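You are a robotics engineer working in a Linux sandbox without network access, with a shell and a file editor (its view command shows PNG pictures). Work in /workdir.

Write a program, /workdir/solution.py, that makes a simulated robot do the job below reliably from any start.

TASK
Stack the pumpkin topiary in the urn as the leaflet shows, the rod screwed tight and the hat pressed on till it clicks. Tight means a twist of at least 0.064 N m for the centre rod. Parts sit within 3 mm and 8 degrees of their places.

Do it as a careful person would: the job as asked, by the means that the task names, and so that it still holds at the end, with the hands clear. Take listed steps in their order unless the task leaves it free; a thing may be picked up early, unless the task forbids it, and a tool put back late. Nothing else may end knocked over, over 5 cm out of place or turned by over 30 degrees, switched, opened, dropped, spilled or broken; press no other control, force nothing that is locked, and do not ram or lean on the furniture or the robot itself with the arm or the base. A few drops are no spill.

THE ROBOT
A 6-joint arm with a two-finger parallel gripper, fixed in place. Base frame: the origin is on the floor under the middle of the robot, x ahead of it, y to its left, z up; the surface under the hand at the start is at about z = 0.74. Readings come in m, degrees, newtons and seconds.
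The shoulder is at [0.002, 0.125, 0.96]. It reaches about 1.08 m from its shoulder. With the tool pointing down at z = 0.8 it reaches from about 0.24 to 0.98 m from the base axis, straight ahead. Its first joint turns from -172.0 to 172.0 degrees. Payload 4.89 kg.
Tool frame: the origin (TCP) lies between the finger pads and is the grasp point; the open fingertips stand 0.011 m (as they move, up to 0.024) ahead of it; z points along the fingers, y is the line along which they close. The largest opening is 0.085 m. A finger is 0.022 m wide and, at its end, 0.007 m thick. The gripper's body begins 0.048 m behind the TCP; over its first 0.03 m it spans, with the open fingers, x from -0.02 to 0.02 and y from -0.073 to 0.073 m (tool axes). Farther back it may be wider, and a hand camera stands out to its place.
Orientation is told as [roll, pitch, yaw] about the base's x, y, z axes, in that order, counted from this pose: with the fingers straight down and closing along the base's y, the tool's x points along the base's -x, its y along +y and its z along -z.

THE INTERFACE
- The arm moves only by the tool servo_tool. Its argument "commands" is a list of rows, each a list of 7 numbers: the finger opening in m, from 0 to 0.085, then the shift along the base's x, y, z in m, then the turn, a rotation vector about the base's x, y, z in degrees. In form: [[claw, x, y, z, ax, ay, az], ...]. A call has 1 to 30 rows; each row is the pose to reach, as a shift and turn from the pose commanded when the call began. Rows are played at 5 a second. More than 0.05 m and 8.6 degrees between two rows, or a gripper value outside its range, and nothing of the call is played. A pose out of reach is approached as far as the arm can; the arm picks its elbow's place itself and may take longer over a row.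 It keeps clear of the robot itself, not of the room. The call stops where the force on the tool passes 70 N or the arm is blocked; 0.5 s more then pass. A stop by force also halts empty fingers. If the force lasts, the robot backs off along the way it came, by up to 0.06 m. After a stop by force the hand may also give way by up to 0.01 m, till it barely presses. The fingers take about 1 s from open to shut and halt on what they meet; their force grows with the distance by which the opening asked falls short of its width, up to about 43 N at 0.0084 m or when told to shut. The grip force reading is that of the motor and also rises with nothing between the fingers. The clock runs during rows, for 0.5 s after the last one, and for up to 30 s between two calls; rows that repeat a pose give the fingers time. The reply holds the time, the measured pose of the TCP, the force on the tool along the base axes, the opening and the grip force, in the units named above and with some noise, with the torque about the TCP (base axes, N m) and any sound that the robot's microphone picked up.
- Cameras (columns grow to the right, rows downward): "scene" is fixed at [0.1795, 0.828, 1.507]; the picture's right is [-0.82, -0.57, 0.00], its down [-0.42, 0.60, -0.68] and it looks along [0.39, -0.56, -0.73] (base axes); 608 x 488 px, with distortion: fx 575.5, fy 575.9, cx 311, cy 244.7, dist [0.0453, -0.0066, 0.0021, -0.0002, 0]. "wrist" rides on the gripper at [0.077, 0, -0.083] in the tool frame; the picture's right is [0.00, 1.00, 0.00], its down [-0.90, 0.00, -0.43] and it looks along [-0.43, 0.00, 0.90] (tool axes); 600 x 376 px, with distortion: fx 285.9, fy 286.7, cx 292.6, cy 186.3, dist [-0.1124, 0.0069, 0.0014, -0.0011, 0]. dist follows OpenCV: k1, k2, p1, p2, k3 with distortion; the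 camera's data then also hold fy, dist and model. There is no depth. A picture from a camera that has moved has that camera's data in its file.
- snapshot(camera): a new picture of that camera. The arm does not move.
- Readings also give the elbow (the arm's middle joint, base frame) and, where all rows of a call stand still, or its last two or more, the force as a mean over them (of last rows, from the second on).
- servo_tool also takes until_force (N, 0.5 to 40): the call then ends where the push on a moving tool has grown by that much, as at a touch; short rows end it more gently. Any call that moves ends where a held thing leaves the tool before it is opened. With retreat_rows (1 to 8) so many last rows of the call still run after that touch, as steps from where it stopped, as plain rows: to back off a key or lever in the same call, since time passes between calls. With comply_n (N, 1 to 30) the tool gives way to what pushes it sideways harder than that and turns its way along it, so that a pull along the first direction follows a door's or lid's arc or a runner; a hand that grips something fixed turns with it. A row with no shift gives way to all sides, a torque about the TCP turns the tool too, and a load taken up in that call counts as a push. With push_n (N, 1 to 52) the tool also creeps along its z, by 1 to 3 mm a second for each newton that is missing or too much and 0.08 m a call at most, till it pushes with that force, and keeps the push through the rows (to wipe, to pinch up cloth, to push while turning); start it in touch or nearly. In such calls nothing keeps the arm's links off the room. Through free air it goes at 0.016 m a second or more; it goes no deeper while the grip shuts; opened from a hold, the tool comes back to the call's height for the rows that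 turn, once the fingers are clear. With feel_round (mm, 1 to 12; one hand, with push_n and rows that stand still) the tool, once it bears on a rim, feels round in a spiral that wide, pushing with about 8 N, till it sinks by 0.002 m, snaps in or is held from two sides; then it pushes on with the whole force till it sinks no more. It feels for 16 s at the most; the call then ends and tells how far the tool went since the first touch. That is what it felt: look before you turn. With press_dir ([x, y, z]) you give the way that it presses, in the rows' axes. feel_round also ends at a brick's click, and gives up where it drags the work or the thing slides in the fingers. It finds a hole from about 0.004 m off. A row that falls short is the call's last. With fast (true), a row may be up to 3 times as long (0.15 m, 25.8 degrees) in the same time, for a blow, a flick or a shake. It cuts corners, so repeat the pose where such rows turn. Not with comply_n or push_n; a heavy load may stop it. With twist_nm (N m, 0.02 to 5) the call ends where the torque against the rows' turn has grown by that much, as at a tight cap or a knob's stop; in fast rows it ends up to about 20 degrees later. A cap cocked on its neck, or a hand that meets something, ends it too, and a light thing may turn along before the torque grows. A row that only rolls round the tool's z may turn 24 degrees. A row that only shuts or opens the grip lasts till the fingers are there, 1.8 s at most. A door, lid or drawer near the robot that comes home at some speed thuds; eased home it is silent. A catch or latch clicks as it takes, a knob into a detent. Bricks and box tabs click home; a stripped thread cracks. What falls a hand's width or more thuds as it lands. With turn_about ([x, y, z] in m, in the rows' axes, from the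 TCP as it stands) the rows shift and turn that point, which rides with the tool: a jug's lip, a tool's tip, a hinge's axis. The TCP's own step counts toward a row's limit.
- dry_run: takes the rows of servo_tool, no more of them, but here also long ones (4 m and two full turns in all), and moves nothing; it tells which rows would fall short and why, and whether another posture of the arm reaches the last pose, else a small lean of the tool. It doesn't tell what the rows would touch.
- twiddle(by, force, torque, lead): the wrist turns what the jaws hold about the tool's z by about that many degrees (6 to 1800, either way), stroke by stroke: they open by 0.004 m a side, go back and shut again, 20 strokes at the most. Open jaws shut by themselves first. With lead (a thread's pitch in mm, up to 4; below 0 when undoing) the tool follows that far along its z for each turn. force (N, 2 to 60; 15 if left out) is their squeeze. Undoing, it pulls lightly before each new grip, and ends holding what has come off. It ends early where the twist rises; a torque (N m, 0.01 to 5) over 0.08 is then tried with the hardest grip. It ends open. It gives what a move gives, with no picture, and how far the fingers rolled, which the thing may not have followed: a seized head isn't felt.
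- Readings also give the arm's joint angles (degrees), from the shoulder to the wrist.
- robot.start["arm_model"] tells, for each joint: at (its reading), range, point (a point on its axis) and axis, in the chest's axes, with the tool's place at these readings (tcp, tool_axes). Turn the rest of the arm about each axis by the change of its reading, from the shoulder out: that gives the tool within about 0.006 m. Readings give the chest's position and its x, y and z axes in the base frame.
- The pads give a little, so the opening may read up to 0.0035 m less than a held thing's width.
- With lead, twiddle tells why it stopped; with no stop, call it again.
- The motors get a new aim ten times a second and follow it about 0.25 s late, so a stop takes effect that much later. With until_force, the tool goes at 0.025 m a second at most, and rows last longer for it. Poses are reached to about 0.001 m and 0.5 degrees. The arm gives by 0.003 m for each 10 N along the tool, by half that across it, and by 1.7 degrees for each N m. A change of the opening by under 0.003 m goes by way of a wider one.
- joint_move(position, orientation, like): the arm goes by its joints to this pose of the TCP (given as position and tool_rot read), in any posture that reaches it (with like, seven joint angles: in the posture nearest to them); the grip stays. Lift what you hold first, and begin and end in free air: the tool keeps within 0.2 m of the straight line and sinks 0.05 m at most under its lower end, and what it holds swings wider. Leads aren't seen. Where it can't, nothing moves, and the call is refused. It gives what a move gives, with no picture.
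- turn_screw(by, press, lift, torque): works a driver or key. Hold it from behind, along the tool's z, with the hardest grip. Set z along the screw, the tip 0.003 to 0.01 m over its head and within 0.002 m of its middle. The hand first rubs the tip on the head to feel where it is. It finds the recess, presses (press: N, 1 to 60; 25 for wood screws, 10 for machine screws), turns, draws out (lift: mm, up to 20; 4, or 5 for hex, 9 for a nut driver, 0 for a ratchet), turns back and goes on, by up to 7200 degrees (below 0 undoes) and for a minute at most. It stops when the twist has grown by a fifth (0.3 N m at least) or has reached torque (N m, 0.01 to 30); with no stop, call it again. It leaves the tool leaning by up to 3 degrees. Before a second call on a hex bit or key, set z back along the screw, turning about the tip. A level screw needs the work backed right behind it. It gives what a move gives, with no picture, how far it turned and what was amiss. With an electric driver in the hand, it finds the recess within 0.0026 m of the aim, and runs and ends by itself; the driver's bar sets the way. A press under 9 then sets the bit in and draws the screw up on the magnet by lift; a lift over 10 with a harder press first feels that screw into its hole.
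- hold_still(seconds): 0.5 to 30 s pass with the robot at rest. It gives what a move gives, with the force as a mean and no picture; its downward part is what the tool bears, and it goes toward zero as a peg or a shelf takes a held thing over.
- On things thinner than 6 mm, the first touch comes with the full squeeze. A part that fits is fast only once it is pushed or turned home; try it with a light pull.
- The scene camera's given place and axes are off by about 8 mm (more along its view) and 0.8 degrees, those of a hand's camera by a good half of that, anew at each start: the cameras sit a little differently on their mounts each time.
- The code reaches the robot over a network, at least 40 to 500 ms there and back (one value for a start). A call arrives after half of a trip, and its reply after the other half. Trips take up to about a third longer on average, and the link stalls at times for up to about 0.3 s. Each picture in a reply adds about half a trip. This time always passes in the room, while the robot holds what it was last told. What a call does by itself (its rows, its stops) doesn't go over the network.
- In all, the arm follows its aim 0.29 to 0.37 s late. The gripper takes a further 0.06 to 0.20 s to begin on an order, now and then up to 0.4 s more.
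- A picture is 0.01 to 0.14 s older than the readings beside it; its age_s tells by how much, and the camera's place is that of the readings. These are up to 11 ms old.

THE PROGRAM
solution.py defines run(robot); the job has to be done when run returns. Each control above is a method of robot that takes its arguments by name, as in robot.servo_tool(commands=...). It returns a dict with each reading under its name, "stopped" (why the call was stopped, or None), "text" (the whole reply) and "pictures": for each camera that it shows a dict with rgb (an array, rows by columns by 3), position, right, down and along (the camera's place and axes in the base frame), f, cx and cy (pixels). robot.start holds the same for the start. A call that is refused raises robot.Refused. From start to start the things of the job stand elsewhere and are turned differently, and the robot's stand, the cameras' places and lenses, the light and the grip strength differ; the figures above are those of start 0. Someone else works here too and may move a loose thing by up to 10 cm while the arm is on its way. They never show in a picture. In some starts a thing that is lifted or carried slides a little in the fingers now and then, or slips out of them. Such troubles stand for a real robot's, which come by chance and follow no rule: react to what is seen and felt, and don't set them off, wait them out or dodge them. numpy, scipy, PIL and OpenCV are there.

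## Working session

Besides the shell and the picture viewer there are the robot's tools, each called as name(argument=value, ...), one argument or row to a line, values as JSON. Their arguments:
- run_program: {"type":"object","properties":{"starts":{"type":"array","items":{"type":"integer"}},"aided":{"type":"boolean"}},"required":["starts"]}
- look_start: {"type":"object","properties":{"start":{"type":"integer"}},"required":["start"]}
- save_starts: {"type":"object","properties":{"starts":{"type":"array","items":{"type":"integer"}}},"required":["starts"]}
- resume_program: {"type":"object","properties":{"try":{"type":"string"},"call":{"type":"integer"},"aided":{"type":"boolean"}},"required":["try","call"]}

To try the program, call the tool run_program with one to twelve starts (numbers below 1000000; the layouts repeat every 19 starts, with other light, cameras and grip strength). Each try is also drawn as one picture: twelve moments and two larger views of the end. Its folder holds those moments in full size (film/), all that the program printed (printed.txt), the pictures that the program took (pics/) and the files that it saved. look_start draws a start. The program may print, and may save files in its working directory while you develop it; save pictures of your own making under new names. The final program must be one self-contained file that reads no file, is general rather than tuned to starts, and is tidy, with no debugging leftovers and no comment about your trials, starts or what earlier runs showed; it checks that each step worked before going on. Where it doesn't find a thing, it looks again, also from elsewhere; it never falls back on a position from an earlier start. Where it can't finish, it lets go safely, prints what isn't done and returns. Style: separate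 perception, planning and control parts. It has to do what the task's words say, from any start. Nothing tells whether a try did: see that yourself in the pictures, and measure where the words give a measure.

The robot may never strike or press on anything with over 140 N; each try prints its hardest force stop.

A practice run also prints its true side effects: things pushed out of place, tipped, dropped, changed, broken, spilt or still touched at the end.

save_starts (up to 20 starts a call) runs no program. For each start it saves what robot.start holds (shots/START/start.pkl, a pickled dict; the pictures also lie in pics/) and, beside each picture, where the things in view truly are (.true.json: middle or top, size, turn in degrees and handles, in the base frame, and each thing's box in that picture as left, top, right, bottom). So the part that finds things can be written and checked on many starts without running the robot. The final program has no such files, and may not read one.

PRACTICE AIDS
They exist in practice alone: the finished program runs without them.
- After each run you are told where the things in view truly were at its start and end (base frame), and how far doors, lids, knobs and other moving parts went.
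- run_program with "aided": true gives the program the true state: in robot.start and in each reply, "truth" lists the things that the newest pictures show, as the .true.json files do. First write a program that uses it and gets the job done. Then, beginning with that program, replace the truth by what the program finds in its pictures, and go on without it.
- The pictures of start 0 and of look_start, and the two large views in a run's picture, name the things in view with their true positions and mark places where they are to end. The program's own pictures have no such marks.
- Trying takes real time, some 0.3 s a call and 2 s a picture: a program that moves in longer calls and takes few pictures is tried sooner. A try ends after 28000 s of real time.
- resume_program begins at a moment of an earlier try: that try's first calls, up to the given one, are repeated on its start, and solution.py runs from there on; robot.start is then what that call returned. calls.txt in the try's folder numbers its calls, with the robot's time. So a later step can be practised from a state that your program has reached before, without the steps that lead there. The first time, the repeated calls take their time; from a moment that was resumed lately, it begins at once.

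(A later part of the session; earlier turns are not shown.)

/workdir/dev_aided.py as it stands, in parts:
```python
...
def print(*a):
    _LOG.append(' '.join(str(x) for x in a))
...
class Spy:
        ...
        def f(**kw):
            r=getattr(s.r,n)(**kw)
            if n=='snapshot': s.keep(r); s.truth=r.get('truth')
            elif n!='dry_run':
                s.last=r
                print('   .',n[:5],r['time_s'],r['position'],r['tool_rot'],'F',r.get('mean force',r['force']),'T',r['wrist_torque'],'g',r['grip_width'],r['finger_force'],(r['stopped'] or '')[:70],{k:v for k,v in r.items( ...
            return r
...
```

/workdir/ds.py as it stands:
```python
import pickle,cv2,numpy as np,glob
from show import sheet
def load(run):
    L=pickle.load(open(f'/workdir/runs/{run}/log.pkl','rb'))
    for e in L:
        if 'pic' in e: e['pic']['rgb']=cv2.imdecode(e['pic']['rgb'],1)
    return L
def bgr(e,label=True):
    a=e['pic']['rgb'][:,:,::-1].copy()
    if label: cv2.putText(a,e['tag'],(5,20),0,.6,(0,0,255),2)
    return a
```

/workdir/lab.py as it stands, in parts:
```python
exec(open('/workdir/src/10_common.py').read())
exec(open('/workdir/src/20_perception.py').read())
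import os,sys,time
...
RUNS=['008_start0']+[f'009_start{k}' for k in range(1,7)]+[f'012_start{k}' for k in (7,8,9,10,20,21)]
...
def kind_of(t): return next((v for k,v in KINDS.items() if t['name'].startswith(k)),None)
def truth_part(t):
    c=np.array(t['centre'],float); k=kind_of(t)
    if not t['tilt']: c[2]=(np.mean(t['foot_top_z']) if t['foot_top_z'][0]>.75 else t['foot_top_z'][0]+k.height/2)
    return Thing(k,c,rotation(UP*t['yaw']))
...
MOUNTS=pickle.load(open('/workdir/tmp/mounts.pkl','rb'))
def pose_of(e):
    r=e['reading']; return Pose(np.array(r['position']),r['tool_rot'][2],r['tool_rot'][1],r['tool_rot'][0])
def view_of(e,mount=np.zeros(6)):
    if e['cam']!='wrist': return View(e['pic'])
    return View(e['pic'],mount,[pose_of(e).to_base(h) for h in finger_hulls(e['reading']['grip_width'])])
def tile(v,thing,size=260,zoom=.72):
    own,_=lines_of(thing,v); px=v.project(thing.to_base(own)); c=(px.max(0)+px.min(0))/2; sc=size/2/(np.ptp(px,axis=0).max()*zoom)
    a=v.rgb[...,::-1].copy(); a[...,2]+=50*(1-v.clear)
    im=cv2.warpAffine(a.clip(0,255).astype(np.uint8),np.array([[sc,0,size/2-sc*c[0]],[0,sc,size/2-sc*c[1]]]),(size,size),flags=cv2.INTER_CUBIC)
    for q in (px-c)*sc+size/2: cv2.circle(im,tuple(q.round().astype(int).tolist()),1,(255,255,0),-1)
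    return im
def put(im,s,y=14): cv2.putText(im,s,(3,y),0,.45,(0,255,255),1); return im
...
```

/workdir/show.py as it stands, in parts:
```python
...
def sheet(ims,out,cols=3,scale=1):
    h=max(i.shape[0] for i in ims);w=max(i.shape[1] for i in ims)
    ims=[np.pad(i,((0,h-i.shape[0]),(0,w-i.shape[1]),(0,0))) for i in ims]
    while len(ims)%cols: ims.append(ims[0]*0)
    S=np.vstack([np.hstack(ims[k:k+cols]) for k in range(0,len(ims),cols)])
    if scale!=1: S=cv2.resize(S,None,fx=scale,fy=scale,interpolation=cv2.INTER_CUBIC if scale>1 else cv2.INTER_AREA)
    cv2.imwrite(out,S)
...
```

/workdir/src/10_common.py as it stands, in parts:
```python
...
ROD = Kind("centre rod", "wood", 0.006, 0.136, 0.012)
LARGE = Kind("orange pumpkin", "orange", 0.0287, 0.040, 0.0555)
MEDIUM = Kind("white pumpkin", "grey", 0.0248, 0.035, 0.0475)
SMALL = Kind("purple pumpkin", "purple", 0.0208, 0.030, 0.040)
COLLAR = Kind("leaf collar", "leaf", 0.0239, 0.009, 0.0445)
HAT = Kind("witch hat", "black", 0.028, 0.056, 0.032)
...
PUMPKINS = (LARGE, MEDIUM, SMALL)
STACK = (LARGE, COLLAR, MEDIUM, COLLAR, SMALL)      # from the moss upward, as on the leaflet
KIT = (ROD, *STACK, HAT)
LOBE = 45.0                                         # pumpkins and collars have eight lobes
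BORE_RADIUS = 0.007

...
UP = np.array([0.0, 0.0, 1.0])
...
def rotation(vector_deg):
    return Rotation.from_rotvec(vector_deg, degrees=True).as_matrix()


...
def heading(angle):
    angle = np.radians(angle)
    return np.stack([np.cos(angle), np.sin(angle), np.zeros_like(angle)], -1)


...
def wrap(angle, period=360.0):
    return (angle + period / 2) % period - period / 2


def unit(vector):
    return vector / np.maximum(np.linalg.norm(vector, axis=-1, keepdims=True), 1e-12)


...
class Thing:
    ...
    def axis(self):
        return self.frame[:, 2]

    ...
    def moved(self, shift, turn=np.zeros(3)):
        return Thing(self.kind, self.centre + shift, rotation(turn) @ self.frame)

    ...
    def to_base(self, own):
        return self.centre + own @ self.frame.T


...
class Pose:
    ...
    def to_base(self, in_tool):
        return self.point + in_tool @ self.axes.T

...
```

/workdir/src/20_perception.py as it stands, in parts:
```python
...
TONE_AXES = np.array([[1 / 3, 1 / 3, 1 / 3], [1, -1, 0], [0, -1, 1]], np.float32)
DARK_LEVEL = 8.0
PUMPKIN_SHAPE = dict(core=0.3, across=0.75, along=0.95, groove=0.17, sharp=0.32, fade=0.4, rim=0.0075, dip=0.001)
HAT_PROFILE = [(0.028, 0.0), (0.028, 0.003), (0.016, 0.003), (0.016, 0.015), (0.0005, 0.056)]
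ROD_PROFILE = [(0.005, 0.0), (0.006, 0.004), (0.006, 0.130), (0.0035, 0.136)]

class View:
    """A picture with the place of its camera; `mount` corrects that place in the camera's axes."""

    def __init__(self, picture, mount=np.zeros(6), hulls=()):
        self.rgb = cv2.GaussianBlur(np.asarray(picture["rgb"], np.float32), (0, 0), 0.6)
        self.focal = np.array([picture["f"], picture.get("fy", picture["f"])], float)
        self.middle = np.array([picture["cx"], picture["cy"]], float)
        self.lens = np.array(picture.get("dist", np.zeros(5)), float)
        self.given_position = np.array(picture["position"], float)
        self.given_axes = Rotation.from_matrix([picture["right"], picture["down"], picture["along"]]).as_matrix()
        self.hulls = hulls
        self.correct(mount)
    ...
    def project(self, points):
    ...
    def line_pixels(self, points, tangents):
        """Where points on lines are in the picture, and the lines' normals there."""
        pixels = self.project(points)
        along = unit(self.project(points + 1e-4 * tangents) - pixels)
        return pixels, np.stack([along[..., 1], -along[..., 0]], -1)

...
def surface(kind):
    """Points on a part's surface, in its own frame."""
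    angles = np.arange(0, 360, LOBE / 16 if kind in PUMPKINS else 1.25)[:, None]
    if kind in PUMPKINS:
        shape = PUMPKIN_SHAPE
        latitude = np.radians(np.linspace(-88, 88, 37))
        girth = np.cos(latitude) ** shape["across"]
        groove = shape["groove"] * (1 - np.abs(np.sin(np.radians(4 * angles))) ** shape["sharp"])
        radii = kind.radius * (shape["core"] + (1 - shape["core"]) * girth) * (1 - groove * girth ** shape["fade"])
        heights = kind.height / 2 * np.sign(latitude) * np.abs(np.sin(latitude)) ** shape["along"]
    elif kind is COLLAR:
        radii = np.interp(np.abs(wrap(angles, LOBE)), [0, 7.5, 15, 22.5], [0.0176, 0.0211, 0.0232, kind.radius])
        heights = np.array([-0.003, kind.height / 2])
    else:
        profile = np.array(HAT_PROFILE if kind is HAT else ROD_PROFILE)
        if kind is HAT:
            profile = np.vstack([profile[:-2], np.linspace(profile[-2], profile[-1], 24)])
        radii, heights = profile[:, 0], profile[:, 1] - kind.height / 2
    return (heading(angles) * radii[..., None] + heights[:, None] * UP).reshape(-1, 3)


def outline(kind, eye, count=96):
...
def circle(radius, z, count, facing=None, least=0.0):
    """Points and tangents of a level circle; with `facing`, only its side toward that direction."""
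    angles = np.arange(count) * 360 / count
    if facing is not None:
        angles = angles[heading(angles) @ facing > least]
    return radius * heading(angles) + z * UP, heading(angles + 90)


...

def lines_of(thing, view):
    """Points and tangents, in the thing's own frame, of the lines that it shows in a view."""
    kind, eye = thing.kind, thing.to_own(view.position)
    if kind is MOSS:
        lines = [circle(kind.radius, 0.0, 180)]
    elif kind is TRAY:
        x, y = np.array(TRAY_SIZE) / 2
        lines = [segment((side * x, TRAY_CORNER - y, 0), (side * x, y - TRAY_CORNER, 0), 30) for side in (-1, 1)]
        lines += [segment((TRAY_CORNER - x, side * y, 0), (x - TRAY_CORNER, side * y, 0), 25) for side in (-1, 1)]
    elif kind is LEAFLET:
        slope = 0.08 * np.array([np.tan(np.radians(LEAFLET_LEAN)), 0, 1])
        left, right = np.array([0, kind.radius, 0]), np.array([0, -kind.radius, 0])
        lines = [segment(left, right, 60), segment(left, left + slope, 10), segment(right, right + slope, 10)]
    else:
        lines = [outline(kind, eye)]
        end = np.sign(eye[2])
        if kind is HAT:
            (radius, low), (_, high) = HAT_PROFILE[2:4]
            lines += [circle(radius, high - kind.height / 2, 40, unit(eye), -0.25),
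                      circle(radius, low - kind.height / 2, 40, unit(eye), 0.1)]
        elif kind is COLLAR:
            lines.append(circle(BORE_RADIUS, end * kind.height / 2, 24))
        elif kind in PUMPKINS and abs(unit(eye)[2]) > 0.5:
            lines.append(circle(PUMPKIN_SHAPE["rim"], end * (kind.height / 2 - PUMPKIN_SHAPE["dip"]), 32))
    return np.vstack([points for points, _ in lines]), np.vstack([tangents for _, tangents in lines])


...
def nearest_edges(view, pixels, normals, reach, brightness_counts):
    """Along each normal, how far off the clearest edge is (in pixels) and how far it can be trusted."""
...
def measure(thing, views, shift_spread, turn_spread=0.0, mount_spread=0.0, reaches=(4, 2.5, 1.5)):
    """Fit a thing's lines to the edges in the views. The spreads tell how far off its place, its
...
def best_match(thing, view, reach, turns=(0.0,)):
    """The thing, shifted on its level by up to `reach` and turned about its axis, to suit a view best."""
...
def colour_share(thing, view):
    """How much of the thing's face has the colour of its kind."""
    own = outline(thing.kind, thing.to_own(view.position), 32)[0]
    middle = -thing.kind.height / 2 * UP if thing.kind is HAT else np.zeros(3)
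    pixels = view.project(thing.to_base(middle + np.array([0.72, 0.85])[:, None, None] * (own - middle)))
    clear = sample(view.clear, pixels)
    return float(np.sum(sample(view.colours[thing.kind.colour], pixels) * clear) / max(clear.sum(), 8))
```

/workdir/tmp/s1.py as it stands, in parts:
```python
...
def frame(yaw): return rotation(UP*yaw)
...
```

View /workdir/tmp/b.png

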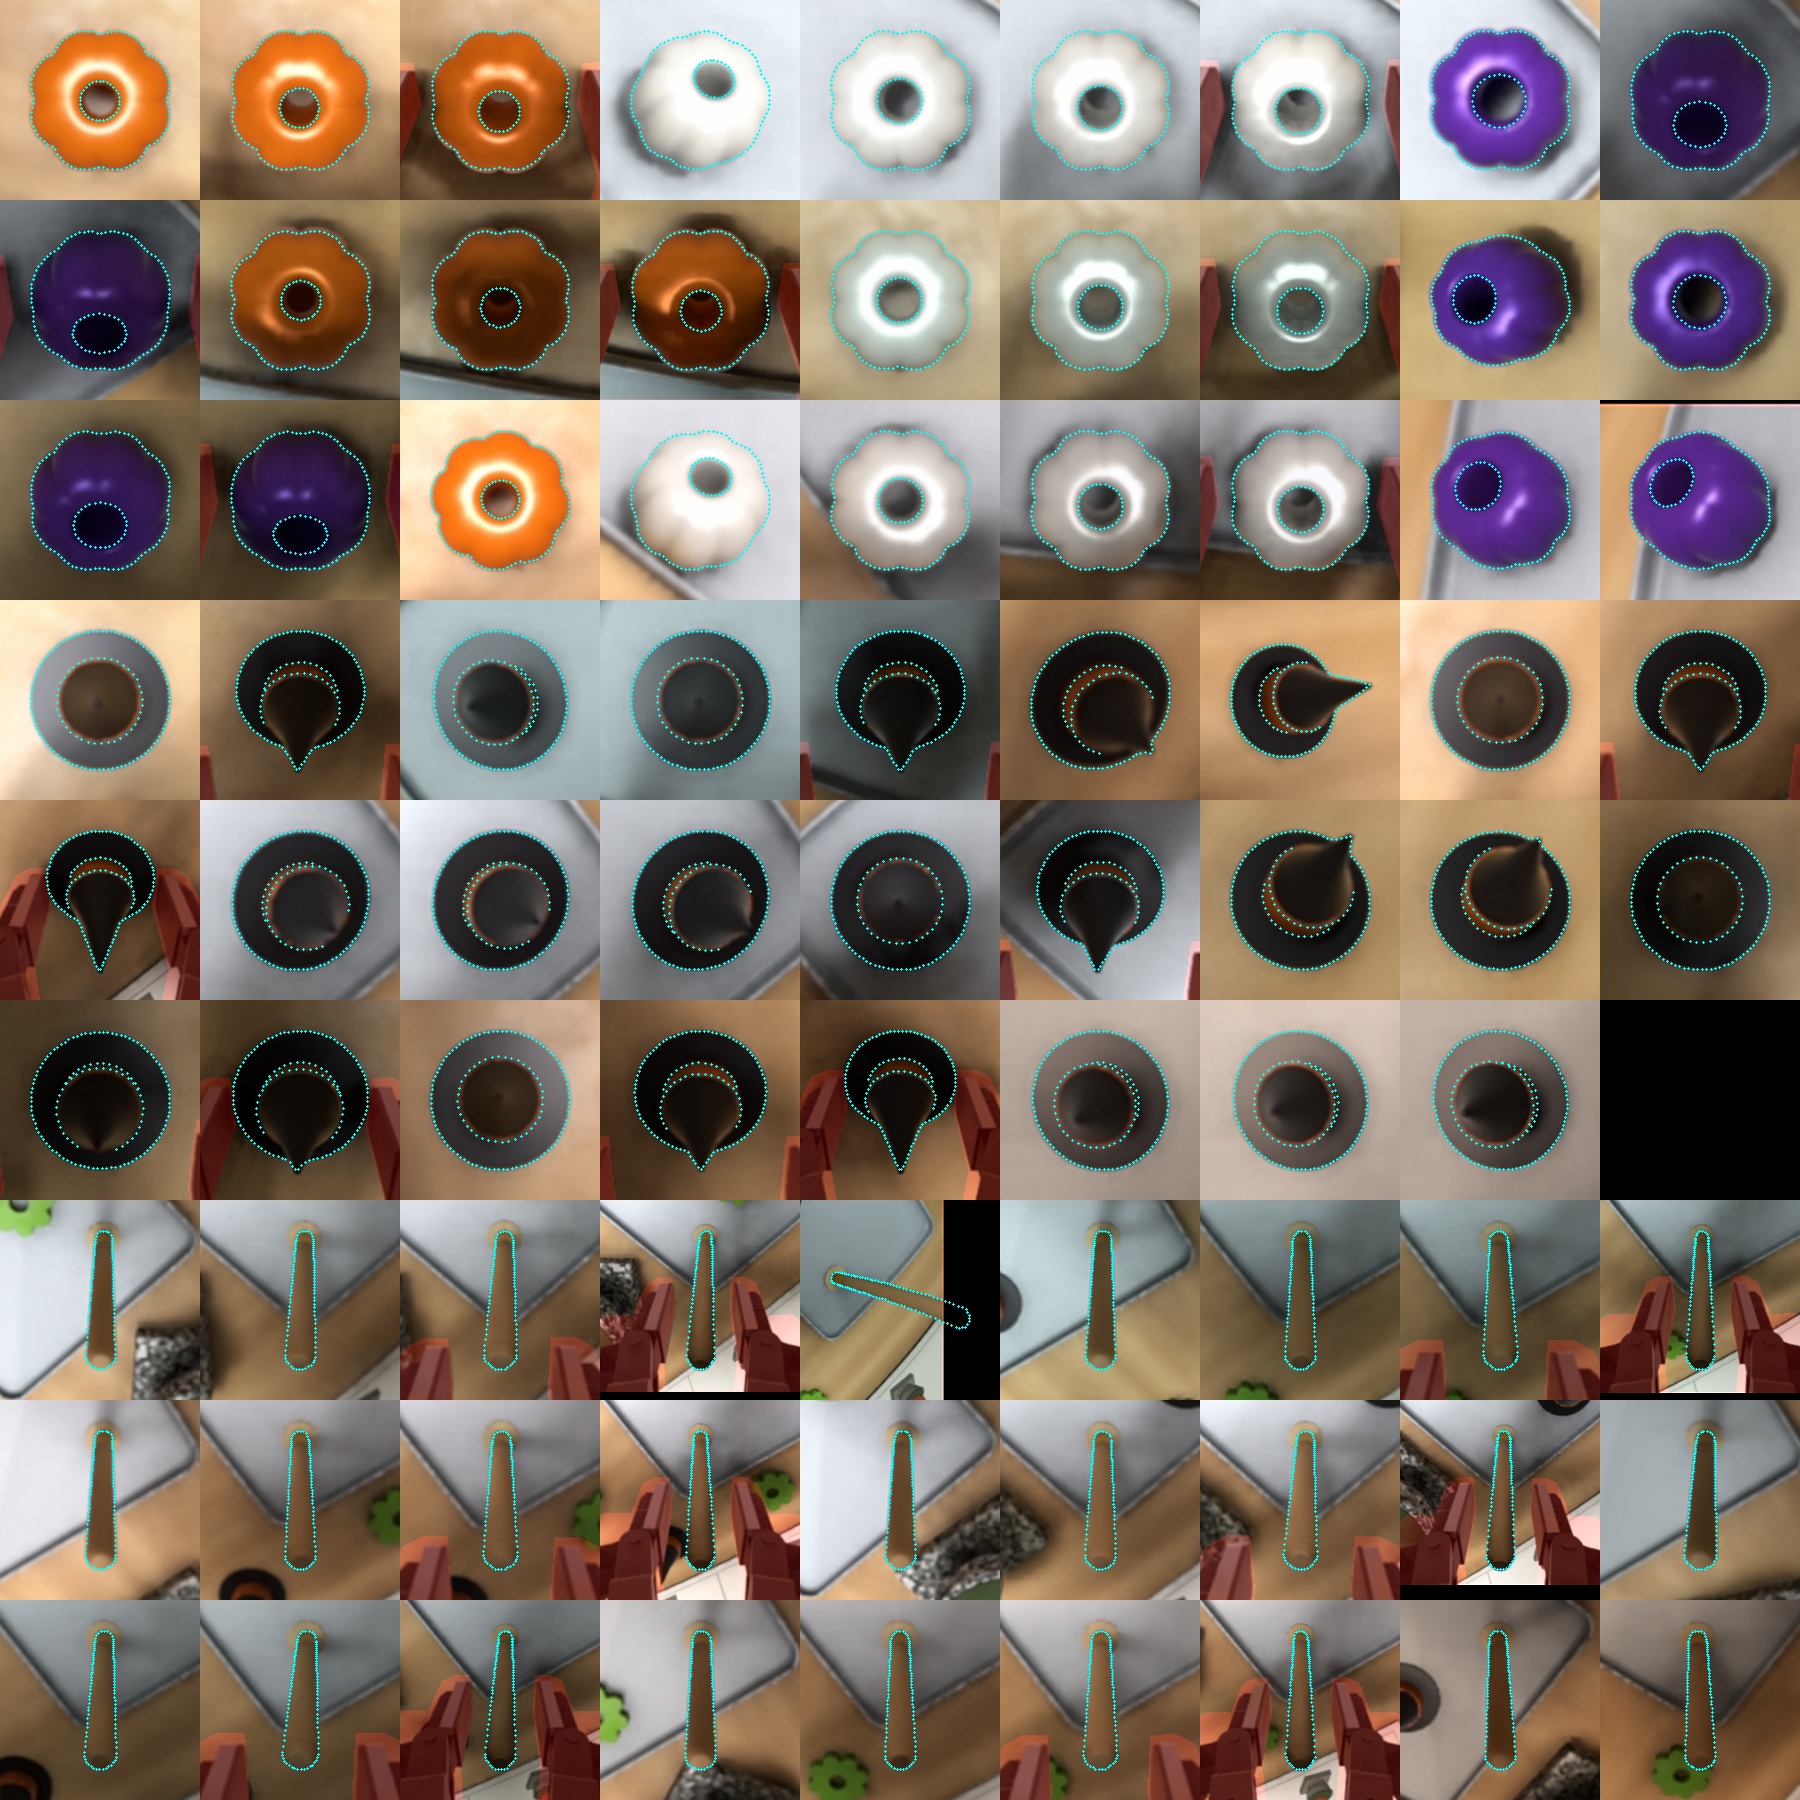

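```bash
cd /workdir && python3 - <<'EOF'
s=open('src/20_perception.py').read()
a=s.index('PUMPKIN_SHAPE = dict'); b=s.index('\n\n\nclass View')
s=s[:a]+'''HAT_PROFILE = [(0.0277, 0.0), (0.0277, 0.0036), (0.016, 0.005), (0.0135, 0.017), (0.0005, 0.056)]
ROD_PROFILE = [(0.0055, 0.0), (0.0059, 0.004), (0.0059, 0.133), (0.004, 0.136)]'''+s[b:]
a=s.index('        shape = PUMPKIN_SHAPE'); b=s.index('    elif kind is COLLAR:\n        radii')
s=s[:a]+'''        latitude = np.radians(np.linspace(-88, 88, 37))
        girth = np.cos(latitude) ** 0.75
        groove = 0.17 * (1 - np.abs(np.sin(np.radians(4 * angles))) ** 0.37)
        radii = kind.radius * (0.3 + 0.7 * girth) * (1 - groove * girth ** 0.67)
        heights = kind.height / 2 * np.sin(latitude)
'''+s[b:]
s=s.replace('''            (radius, low), (_, high) = HAT_PROFILE[2:4]
            lines += [circle(radius, high - kind.height / 2, 40, unit(eye), -0.25),
                      circle(radius, low - kind.height / 2, 40, unit(eye), 0.1)]
''','''            lines += [circle(radius, z - kind.height / 2, 40, unit(eye), least)
                      for (radius, z), least in zip(HAT_PROFILE[2:4], (-0.1, -0.25))]
''')
s=s.replace('''circle(PUMPKIN_SHAPE["rim"], end * (kind.height / 2 - PUMPKIN_SHAPE["dip"]), 32)''','''circle(BORE_RADIUS, end * (kind.height / 2 - 0.001), 32)''')
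open('src/20_perception.py','w').write(s)
EOF
sed -i 's/^BORE_RADIUS = 0.007$/BORE_RADIUS = 0.0071/' src/10_common.py
cat > tmp/t2.py <<'EOF'
exec(open('lab.py').read())
rng=np.random.default_rng(0); R={}; bad=[]
for run in RUNS[int(sys.argv[1])::2]:
    L=load(run)
    for e in L:
        step=e['tag'].split()[0]
        if e['cam']!='wrist' or step not in('top','side','pre','lifted','over','near'): continue
        kind=next((k for k in KIT if e['tag'].endswith(k.name)),ROD)
        P=pose_of(e); ts=[t for t in e['truth'] if kind_of(t) is kind and np.linalg.norm(t['centre']-P.point)<.16]
        if not ts: continue
        v=view_of(e,MOUNTS[run][:6]); t=min(ts,key=lambda t:np.linalg.norm(t['centre']-P.point)); pt=truth_part(t)
        if not 200<v.project(pt.centre)[0]<400: continue
        t0=time.time(); lob=kind in STACK
        if step in('top','side','pre'):
            g=pt.moved(np.r_[rng.uniform(-.009,.009,2),0],UP*rng.uniform(0,45)*lob)
            g=best_match(g,v,.013,np.arange(0,45,7.5) if lob else (0,))
            m=measure(g,[v],(.003,.003,.0005),(2,2,6) if kind in PUMPKINS else (0,0,6) if lob else 0)
        else:
            g=pt.moved(np.r_[rng.uniform(-.003,.003,3)]*np.abs(heading(P.yaw)+UP)*(kind is not ROD),rng.uniform(-3,3,3)*(kind is not ROD))
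            if kind is not ROD: g=best_match(g,v,.005,(-8,0,8) if lob else (0,))
            m=measure(g,[v],.003,(4,4,6*lob) if kind is not ROD else (1,1,0))
        Rz=rotation(UP*P.yaw); f=m.thing
        err=np.r_[((f.centre if kind not in (ROD,HAT) or step in('top','side','pre') else f.foot+UP*kind.height/2)-pt.centre)@Rz*1e3,np.degrees(f.axis@Rz)[:2],wrap(f.yaw-pt.yaw,45)*lob,m.support,m.visible,colour_share(f,v),time.time()-t0]
        R.setdefault((kind.name,'hand' if step in('lifted','over','near') else step),[]).append(err)
        if abs(err[:2]).max()>1.5 or abs(err[2])>2.5 or abs(err[3:5]).max()>2.5 or abs(err[5])>4 or m.support<.4:
            bad.append(put(put(tile(v,f,200),f"{run[9:]} {step} t{t['tilt']} s{m.support:.2f}"),' '.join('%.1f'%x for x in err[:6]),195))
pickle.dump((R,bad),open(f'tmp/t2_{sys.argv[1]}.pkl','wb'))
EOF
cat > tmp/t2s.py <<'EOF'
exec(open('lab.py').read())
R={};bad=[]
for k in (0,1):
    r,b=pickle.load(open(f'tmp/t2_{k}.pkl','rb')); bad+=b
    for a in r: R.setdefault(a,[]).extend(r[a])
for a in sorted(R):
    x=np.array(R[a]); print(a[0][:8],a[1].ljust(4),len(x),'mean',x[:,:6].mean(0).round(1),'sd',x[:,:6].std(0).round(1),'sup min/med %.2f %.2f vis %.2f col %.2f %.2f t %.2f'%(x[:,6].min(),np.median(x[:,6]),x[:,7].min(),x[:,8].min(),np.median(x[:,8]),x[:,9].mean()))
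print(len(bad)); sheet(bad[:45],'tmp/a.png',9)
EOF
export OMP_NUM_THREADS=1; python3 tmp/t2.py 0 & python3 tmp/t2.py 1; wait; python3 tmp/t2s.py
```

```text
centre r hand 39 mean [-0.1 -0.   0.8 -0.2  0.1  0. ] sd [0.8 0.5 0.9 0.4 0.2 0. ] sup min/med 0.82 0.93 vis 0.58 col 0.92 0.98 t 0.11
centre r pre  13 mean [0.  0.1 0.1 0.  0.  0. ] sd [0.5 0.4 0.2 0.  0.  0. ] sup min/med 0.83 0.93 vis 1.00 col 1.00 1.00 t 0.11
centre r side 26 mean [-0.2 -0.  -0.   0.   0.   0. ] sd [1.8 0.4 0.2 0.  0.  0. ] sup min/med 0.49 0.96 vis 1.00 col 0.90 1.00 t 0.11
leaf col hand 55 mean [ 0.5  0.2 -0.5 -0.3  0.1  0. ] sd [0.5 0.5 0.8 0.9 0.6 0.4] sup min/med 0.75 0.83 vis 0.85 col 0.83 0.97 t 0.12
leaf col pre  19 mean [ 0.4  0.1 -0.3  0.   0.  -0. ] sd [0.4 0.5 0.2 0.  0.  0.3] sup min/med 0.82 0.89 vis 1.00 col 0.92 0.98 t 0.15
leaf col top  19 mean [ 0.2  0.1 -0.2  0.   0.   0. ] sd [0.4 0.5 0.3 0.  0.  0.3] sup min/med 0.74 0.84 vis 1.00 col 0.87 0.96 t 0.14
orange p hand 31 mean [0.1 0.2 1.2 0.2 0.7 0. ] sd [0.4 0.6 1.  1.6 1.4 0.6] sup min/med 0.56 0.78 vis 0.79 col 1.00 1.00 t 0.13
orange p pre  12 mean [-0.1  0.3 -0.4  0.6  0.2  0.1] sd [0.7 0.7 0.7 0.9 0.6 0.3] sup min/med 0.75 0.86 vis 1.00 col 1.00 1.00 t 0.17
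orange p top  12 mean [-0.5  0.1 -0.5 -0.1  0.6  0.2] sd [1.2 0.9 0.7 1.3 1.9 0.6] sup min/med 0.65 0.83 vis 1.00 col 1.00 1.00 t 0.16
purple p hand 27 mean [ 0.   0.3  1.5 -1.1  0.5 -0.1] sd [0.6 0.4 0.7 1.9 1.5 0.8] sup min/med 0.48 0.86 vis 0.77 col 0.92 1.00 t 0.13
purple p pre  9 mean [ 1.2  0.2 -0.5  0.2  0.3 -0.1] sd [0.6 0.3 0.5 1.6 0.7 0.5] sup min/med 0.77 0.86 vis 1.00 col 1.00 1.00 t 0.17
purple p top  9 mean [ 0.1  0.1 -0.9 -1.4  0.1  0.2] sd [0.4 0.6 0.3 3.4 1.9 0.6] sup min/med 0.80 0.90 vis 1.00 col 1.00 1.00 t 0.17
white pu hand 27 mean [-0.2  0.2  2.4  0.3  0.5 -0. ] sd [0.7 0.4 0.8 1.3 1.  0.4] sup min/med 0.65 0.85 vis 0.77 col 0.02 0.52 t 0.13
white pu pre  9 mean [ 0.4  0.1  1.  -0.4  0.4 -0.4] sd [0.5 0.4 0.8 1.3 0.8 0.5] sup min/med 0.73 0.86 vis 1.00 col 0.06 0.71 t 0.17
white pu top  9 mean [ 0.4 -0.   0.7 -0.4 -0.2 -0.9] sd [0.5 0.4 0.5 0.9 2.1 1.8] sup min/med 0.76 0.85 vis 1.00 col 0.22 0.90 t 0.16
witch ha hand 27 mean [ 0.9  0.4 -0.6 -0.9 -0.   0. ] sd [0.4 0.4 0.8 1.4 0.6 0. ] sup min/med 0.56 0.66 vis 0.69 col 1.00 1.00 t 0.12
witch ha pre  9 mean [ 0.3 -0.1  0.3  0.   0.   0. ] sd [0.3 0.4 0.3 0.  0.  0. ] sup min/med 0.71 0.80 vis 1.00 col 0.50 0.92 t 0.12
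witch ha top  9 mean [ 0.1 -0.2  0.4  0.   0.   0. ] sd [0.4 0.4 0.2 0.  0.  0. ] sup min/med 0.60 0.68 vis 1.00 col 0.02 0.59 t 0.12
66
```

View /workdir/tmp/a.png

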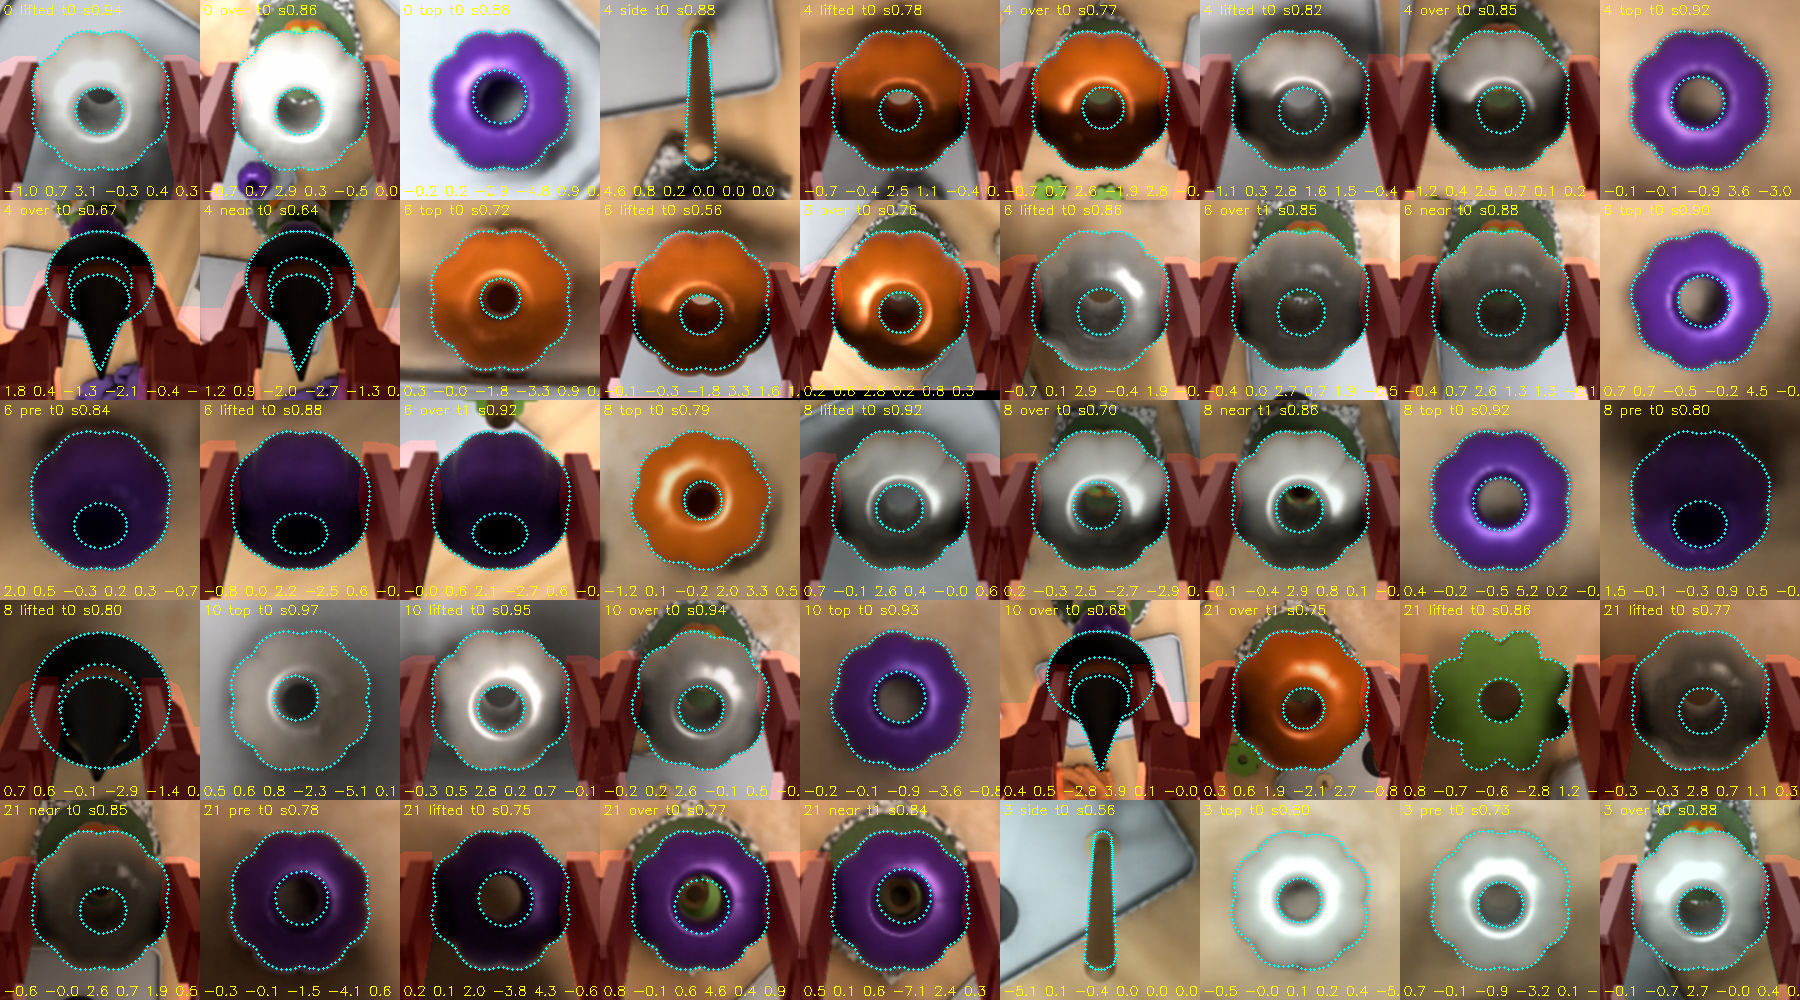

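```bash
cd /workdir && python3 - <<'EOF'
s=open('src/20_perception.py').read()
a=s.index('        end = np.sign(eye[2])\n'); b=s.index('    return np.vstack([points for points, _ in lines])')
s=s[:a]+'''        if kind is HAT:
            lines += [circle(radius, z - kind.height / 2, 40, unit(eye), least)
                      for (radius, z), least in zip(HAT_PROFILE[2:4], (-0.1, -0.25))]
        elif kind in STACK and abs(unit(eye)[2]) > 0.5:
            lines += bore_rims(kind, eye)
'''+s[b:]
s=s.replace('''def lines_of(thing, view):''','''def bore_rims(kind, eye):
    """The near rim of a part's bore, and as much of the far rim as shows through it."""
    near, far = np.sign(eye[2]) * (kind.height / 2 - np.array(DIP) * (kind is not COLLAR)) * (1, -1)
    points, tangents = circle(FAR_RADIUS, far, 28)
    crossing = points + (eye - points) * (near - far) / (eye[2] - far)
    shown = np.hypot(crossing[:, 0], crossing[:, 1]) < BORE_RADIUS - 0.0008
    return [circle(BORE_RADIUS, near, 28), (points[shown], tangents[shown])]


def lines_of(thing, view):''')
s=s.replace('DARK_LEVEL = 8.0\n','DARK_LEVEL = 8.0\nDIP, FAR_RADIUS, WAIST = [0.001, 0.002], 0.0068, 0.0\n')
s=s.replace("heights = kind.height / 2 * np.sin(latitude)\n","heights = kind.height / 2 * np.sin(latitude) + WAIST * girth\n")
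open('src/20_perception.py','w').write(s)
EOF
cat > tmp/s3.py <<'EOF'
exec(open('lab.py').read())
# radial misses of outline / near rim / far rim with known z and zero tilt
D={}
for run in ['008_start0','009_start3','009_start4','009_start5','009_start6','012_start8','012_start10','012_start21']:
    L=load(run)
    for e in L:
        step=e['tag'].split()[0]
        if e['cam']!='wrist' or step not in('top','pre','at'): continue
        kind=next((k for k in KIT if e['tag'].endswith(k.name)),ROD)
        if kind is ROD: continue
        P=pose_of(e); ts=[t for t in e['truth'] if kind_of(t) is kind and np.linalg.norm(t['centre']-P.point)<.16]
        if not ts: continue
        v=view_of(e,MOUNTS[run][:6]); pt=truth_part(min(ts,key=lambda t:np.linalg.norm(t['centre']-P.point)))
        m=measure(pt,[v],(.003,.003,.006),(0,0,3)); d=np.linalg.norm(v.position-pt.centre)
        f=m.thing; own,t=lines_of(f,v); px,n=v.line_pixels(f.to_base(own),t@f.frame.T); o,tr=nearest_edges(v,px,n,3,1.)
        sg=np.sign(np.sum(n[96:]*(px[96:]-v.project(f.to_base(own[96:]*[0,0,1]))),1)); o=o[96:]*sg*d/286*1e3
        D.setdefault(kind.name,[]).append((d,(f.centre-pt.centre)[2]*1e3,np.median(o[:28]),np.median(o[28:]) if len(o)>32 else np.nan,np.degrees(np.arccos(unit(v.position-pt.centre)[2]))))
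for k,a in D.items():
    a=np.array(a); b=a[a[:,4]<20]; print(k,'dz = %.2f%% * d + %.2f mm'%tuple(np.polyfit(b[:,0]*100,b[:,1],1)*[10,1]),'near rim',np.nanpercentile(a[:,2],[20,50,80]).round(2),'far',np.nanpercentile(a[:,3],[20,50,80]).round(2),'oblique dz',a[a[:,4]>20,1].round(1))
EOF
python3 tmp/s3.py 2>&1 | grep -v Warn
```

```text
orange pumpkin dz = -3.74% * d + 5.07 mm near rim [-0.65 -0.32  0.  ] far [-0.2   0.15  0.55] oblique dz [0.8]
leaf collar dz = -0.90% * d + 1.03 mm near rim [-0.68 -0.49 -0.37] far [0.   0.14 0.24] oblique dz [-0.8  0.1 -0.3  0.4 -0.5  0.5 -0.8  0.5 -0.2  0.6 -0.6  0.6 -0.4 -0.4  0.2]
white pumpkin dz = -0.94% * d + 3.49 mm near rim [-0.11  0.    0.16] far [-0.31 -0.15  0.09] oblique dz []
purple pumpkin dz = -2.76% * d + 2.17 mm near rim [-0.39  0.    0.4 ] far [0.49 0.6  0.84] oblique dz [-1.3  0.2 -0.3  0.7 -0.1  1.5 -2.5 -0.1 -0.8  2.2 -0.5  2.1 -1.2  0.6]
witch hat dz = -0.86% * d + 2.40 mm near rim [-0.08  0.    0.12] far [0.57 0.79 1.02] oblique dz [-0.   0.4  0.4  0.6  1.   0.4 -0.4  0.4  0.5  0.6  0.9  0.1  0.5  0.8  0.6]
```

```bash
cd /workdir && python3 - <<'EOF'
s=open('src/20_perception.py').read()
s=s.replace('DIP, FAR_RADIUS, WAIST = [0.001, 0.002], 0.0068, 0.0\n','').replace(' + WAIST * girth','')
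s=s.replace("(kind.height / 2 - np.array(DIP) * (kind is not COLLAR)) * (1, -1)","(kind.height / 2 - 0.001 * (kind is not COLLAR)) * np.array([1, -1])").replace('FAR_RADIUS','BORE_RADIUS')
open('src/20_perception.py','w').write(s)
s=open('src/10_common.py').read()
s=s.replace('0.0287, 0.040','0.0290, 0.040').replace('0.0248, 0.035','0.0253, 0.035').replace('0.0208, 0.030','0.0211, 0.030').replace('BORE_RADIUS = 0.0071','BORE_RADIUS = 0.0069')
open('src/10_common.py','w').write(s)
EOF
export OMP_NUM_THREADS=1; python3 tmp/t2.py 0 & python3 tmp/t2.py 1; wait; python3 tmp/t2s.py | grep -v "^centre\|^leaf"
```

```text
orange p hand 31 mean [ 0.3  0.2  0.5 -0.2  0.3  0.1] sd [0.4 0.5 0.8 0.9 0.8 0.5] sup min/med 0.63 0.78 vis 0.79 col 1.00 1.00 t 0.12
orange p pre  12 mean [-0.2  0.3 -0.7  0.3  0.2 -0.1] sd [0.7 0.5 0.5 0.5 0.8 1. ] sup min/med 0.69 0.81 vis 1.00 col 1.00 1.00 t 0.16
orange p top  12 mean [-0.6  0.2 -0.9 -0.2  0.4 -0. ] sd [1.  0.8 0.3 1.3 1.6 2. ] sup min/med 0.53 0.78 vis 1.00 col 1.00 1.00 t 0.16
purple p hand 27 mean [ 0.6  0.3  0.6 -1.4  0.4 -0.1] sd [0.5 0.3 0.7 0.9 1.2 0.8] sup min/med 0.73 0.87 vis 0.76 col 0.92 1.00 t 0.12
purple p pre  9 mean [ 1.6  0.2 -1.  -0.2  0.2 -0.2] sd [0.5 0.4 0.5 0.7 0.7 1.1] sup min/med 0.65 0.81 vis 1.00 col 1.00 1.00 t 0.15
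purple p top  9 mean [ 0.   0.1 -1.1  0.3  0.4  0.7] sd [0.6 0.5 0.3 1.4 1.7 1.8] sup min/med 0.52 0.62 vis 1.00 col 1.00 1.00 t 0.16
white pu hand 27 mean [0.2 0.2 0.5 0.1 0.6 0. ] sd [0.4 0.4 0.3 1.  0.7 0.4] sup min/med 0.77 0.87 vis 0.78 col 0.02 0.52 t 0.12
white pu pre  9 mean [ 0.4  0.1 -0.2  0.   0.3 -0.1] sd [0.4 0.4 0.2 0.4 0.6 0.3] sup min/med 0.81 0.83 vis 1.00 col 0.03 0.71 t 0.16
white pu top  9 mean [ 0.3  0.  -0.4  0.6 -0.2 -0.1] sd [0.4 0.4 0.5 0.9 1.8 0.4] sup min/med 0.71 0.83 vis 1.00 col 0.20 0.91 t 0.15
witch ha hand 27 mean [ 0.9  0.4 -0.6 -0.9 -0.   0. ] sd [0.4 0.4 0.8 1.4 0.6 0. ] sup min/med 0.56 0.66 vis 0.69 col 1.00 1.00 t 0.11
witch ha pre  9 mean [ 0.3 -0.1  0.3  0.   0.   0. ] sd [0.3 0.4 0.3 0.  0.  0. ] sup min/med 0.71 0.80 vis 1.00 col 0.50 0.92 t 0.11
witch ha top  9 mean [ 0.1 -0.2  0.4  0.   0.   0. ] sd [0.4 0.4 0.2 0.  0.  0. ] sup min/med 0.60 0.68 vis 1.00 col 0.02 0.59 t 0.11
33
```

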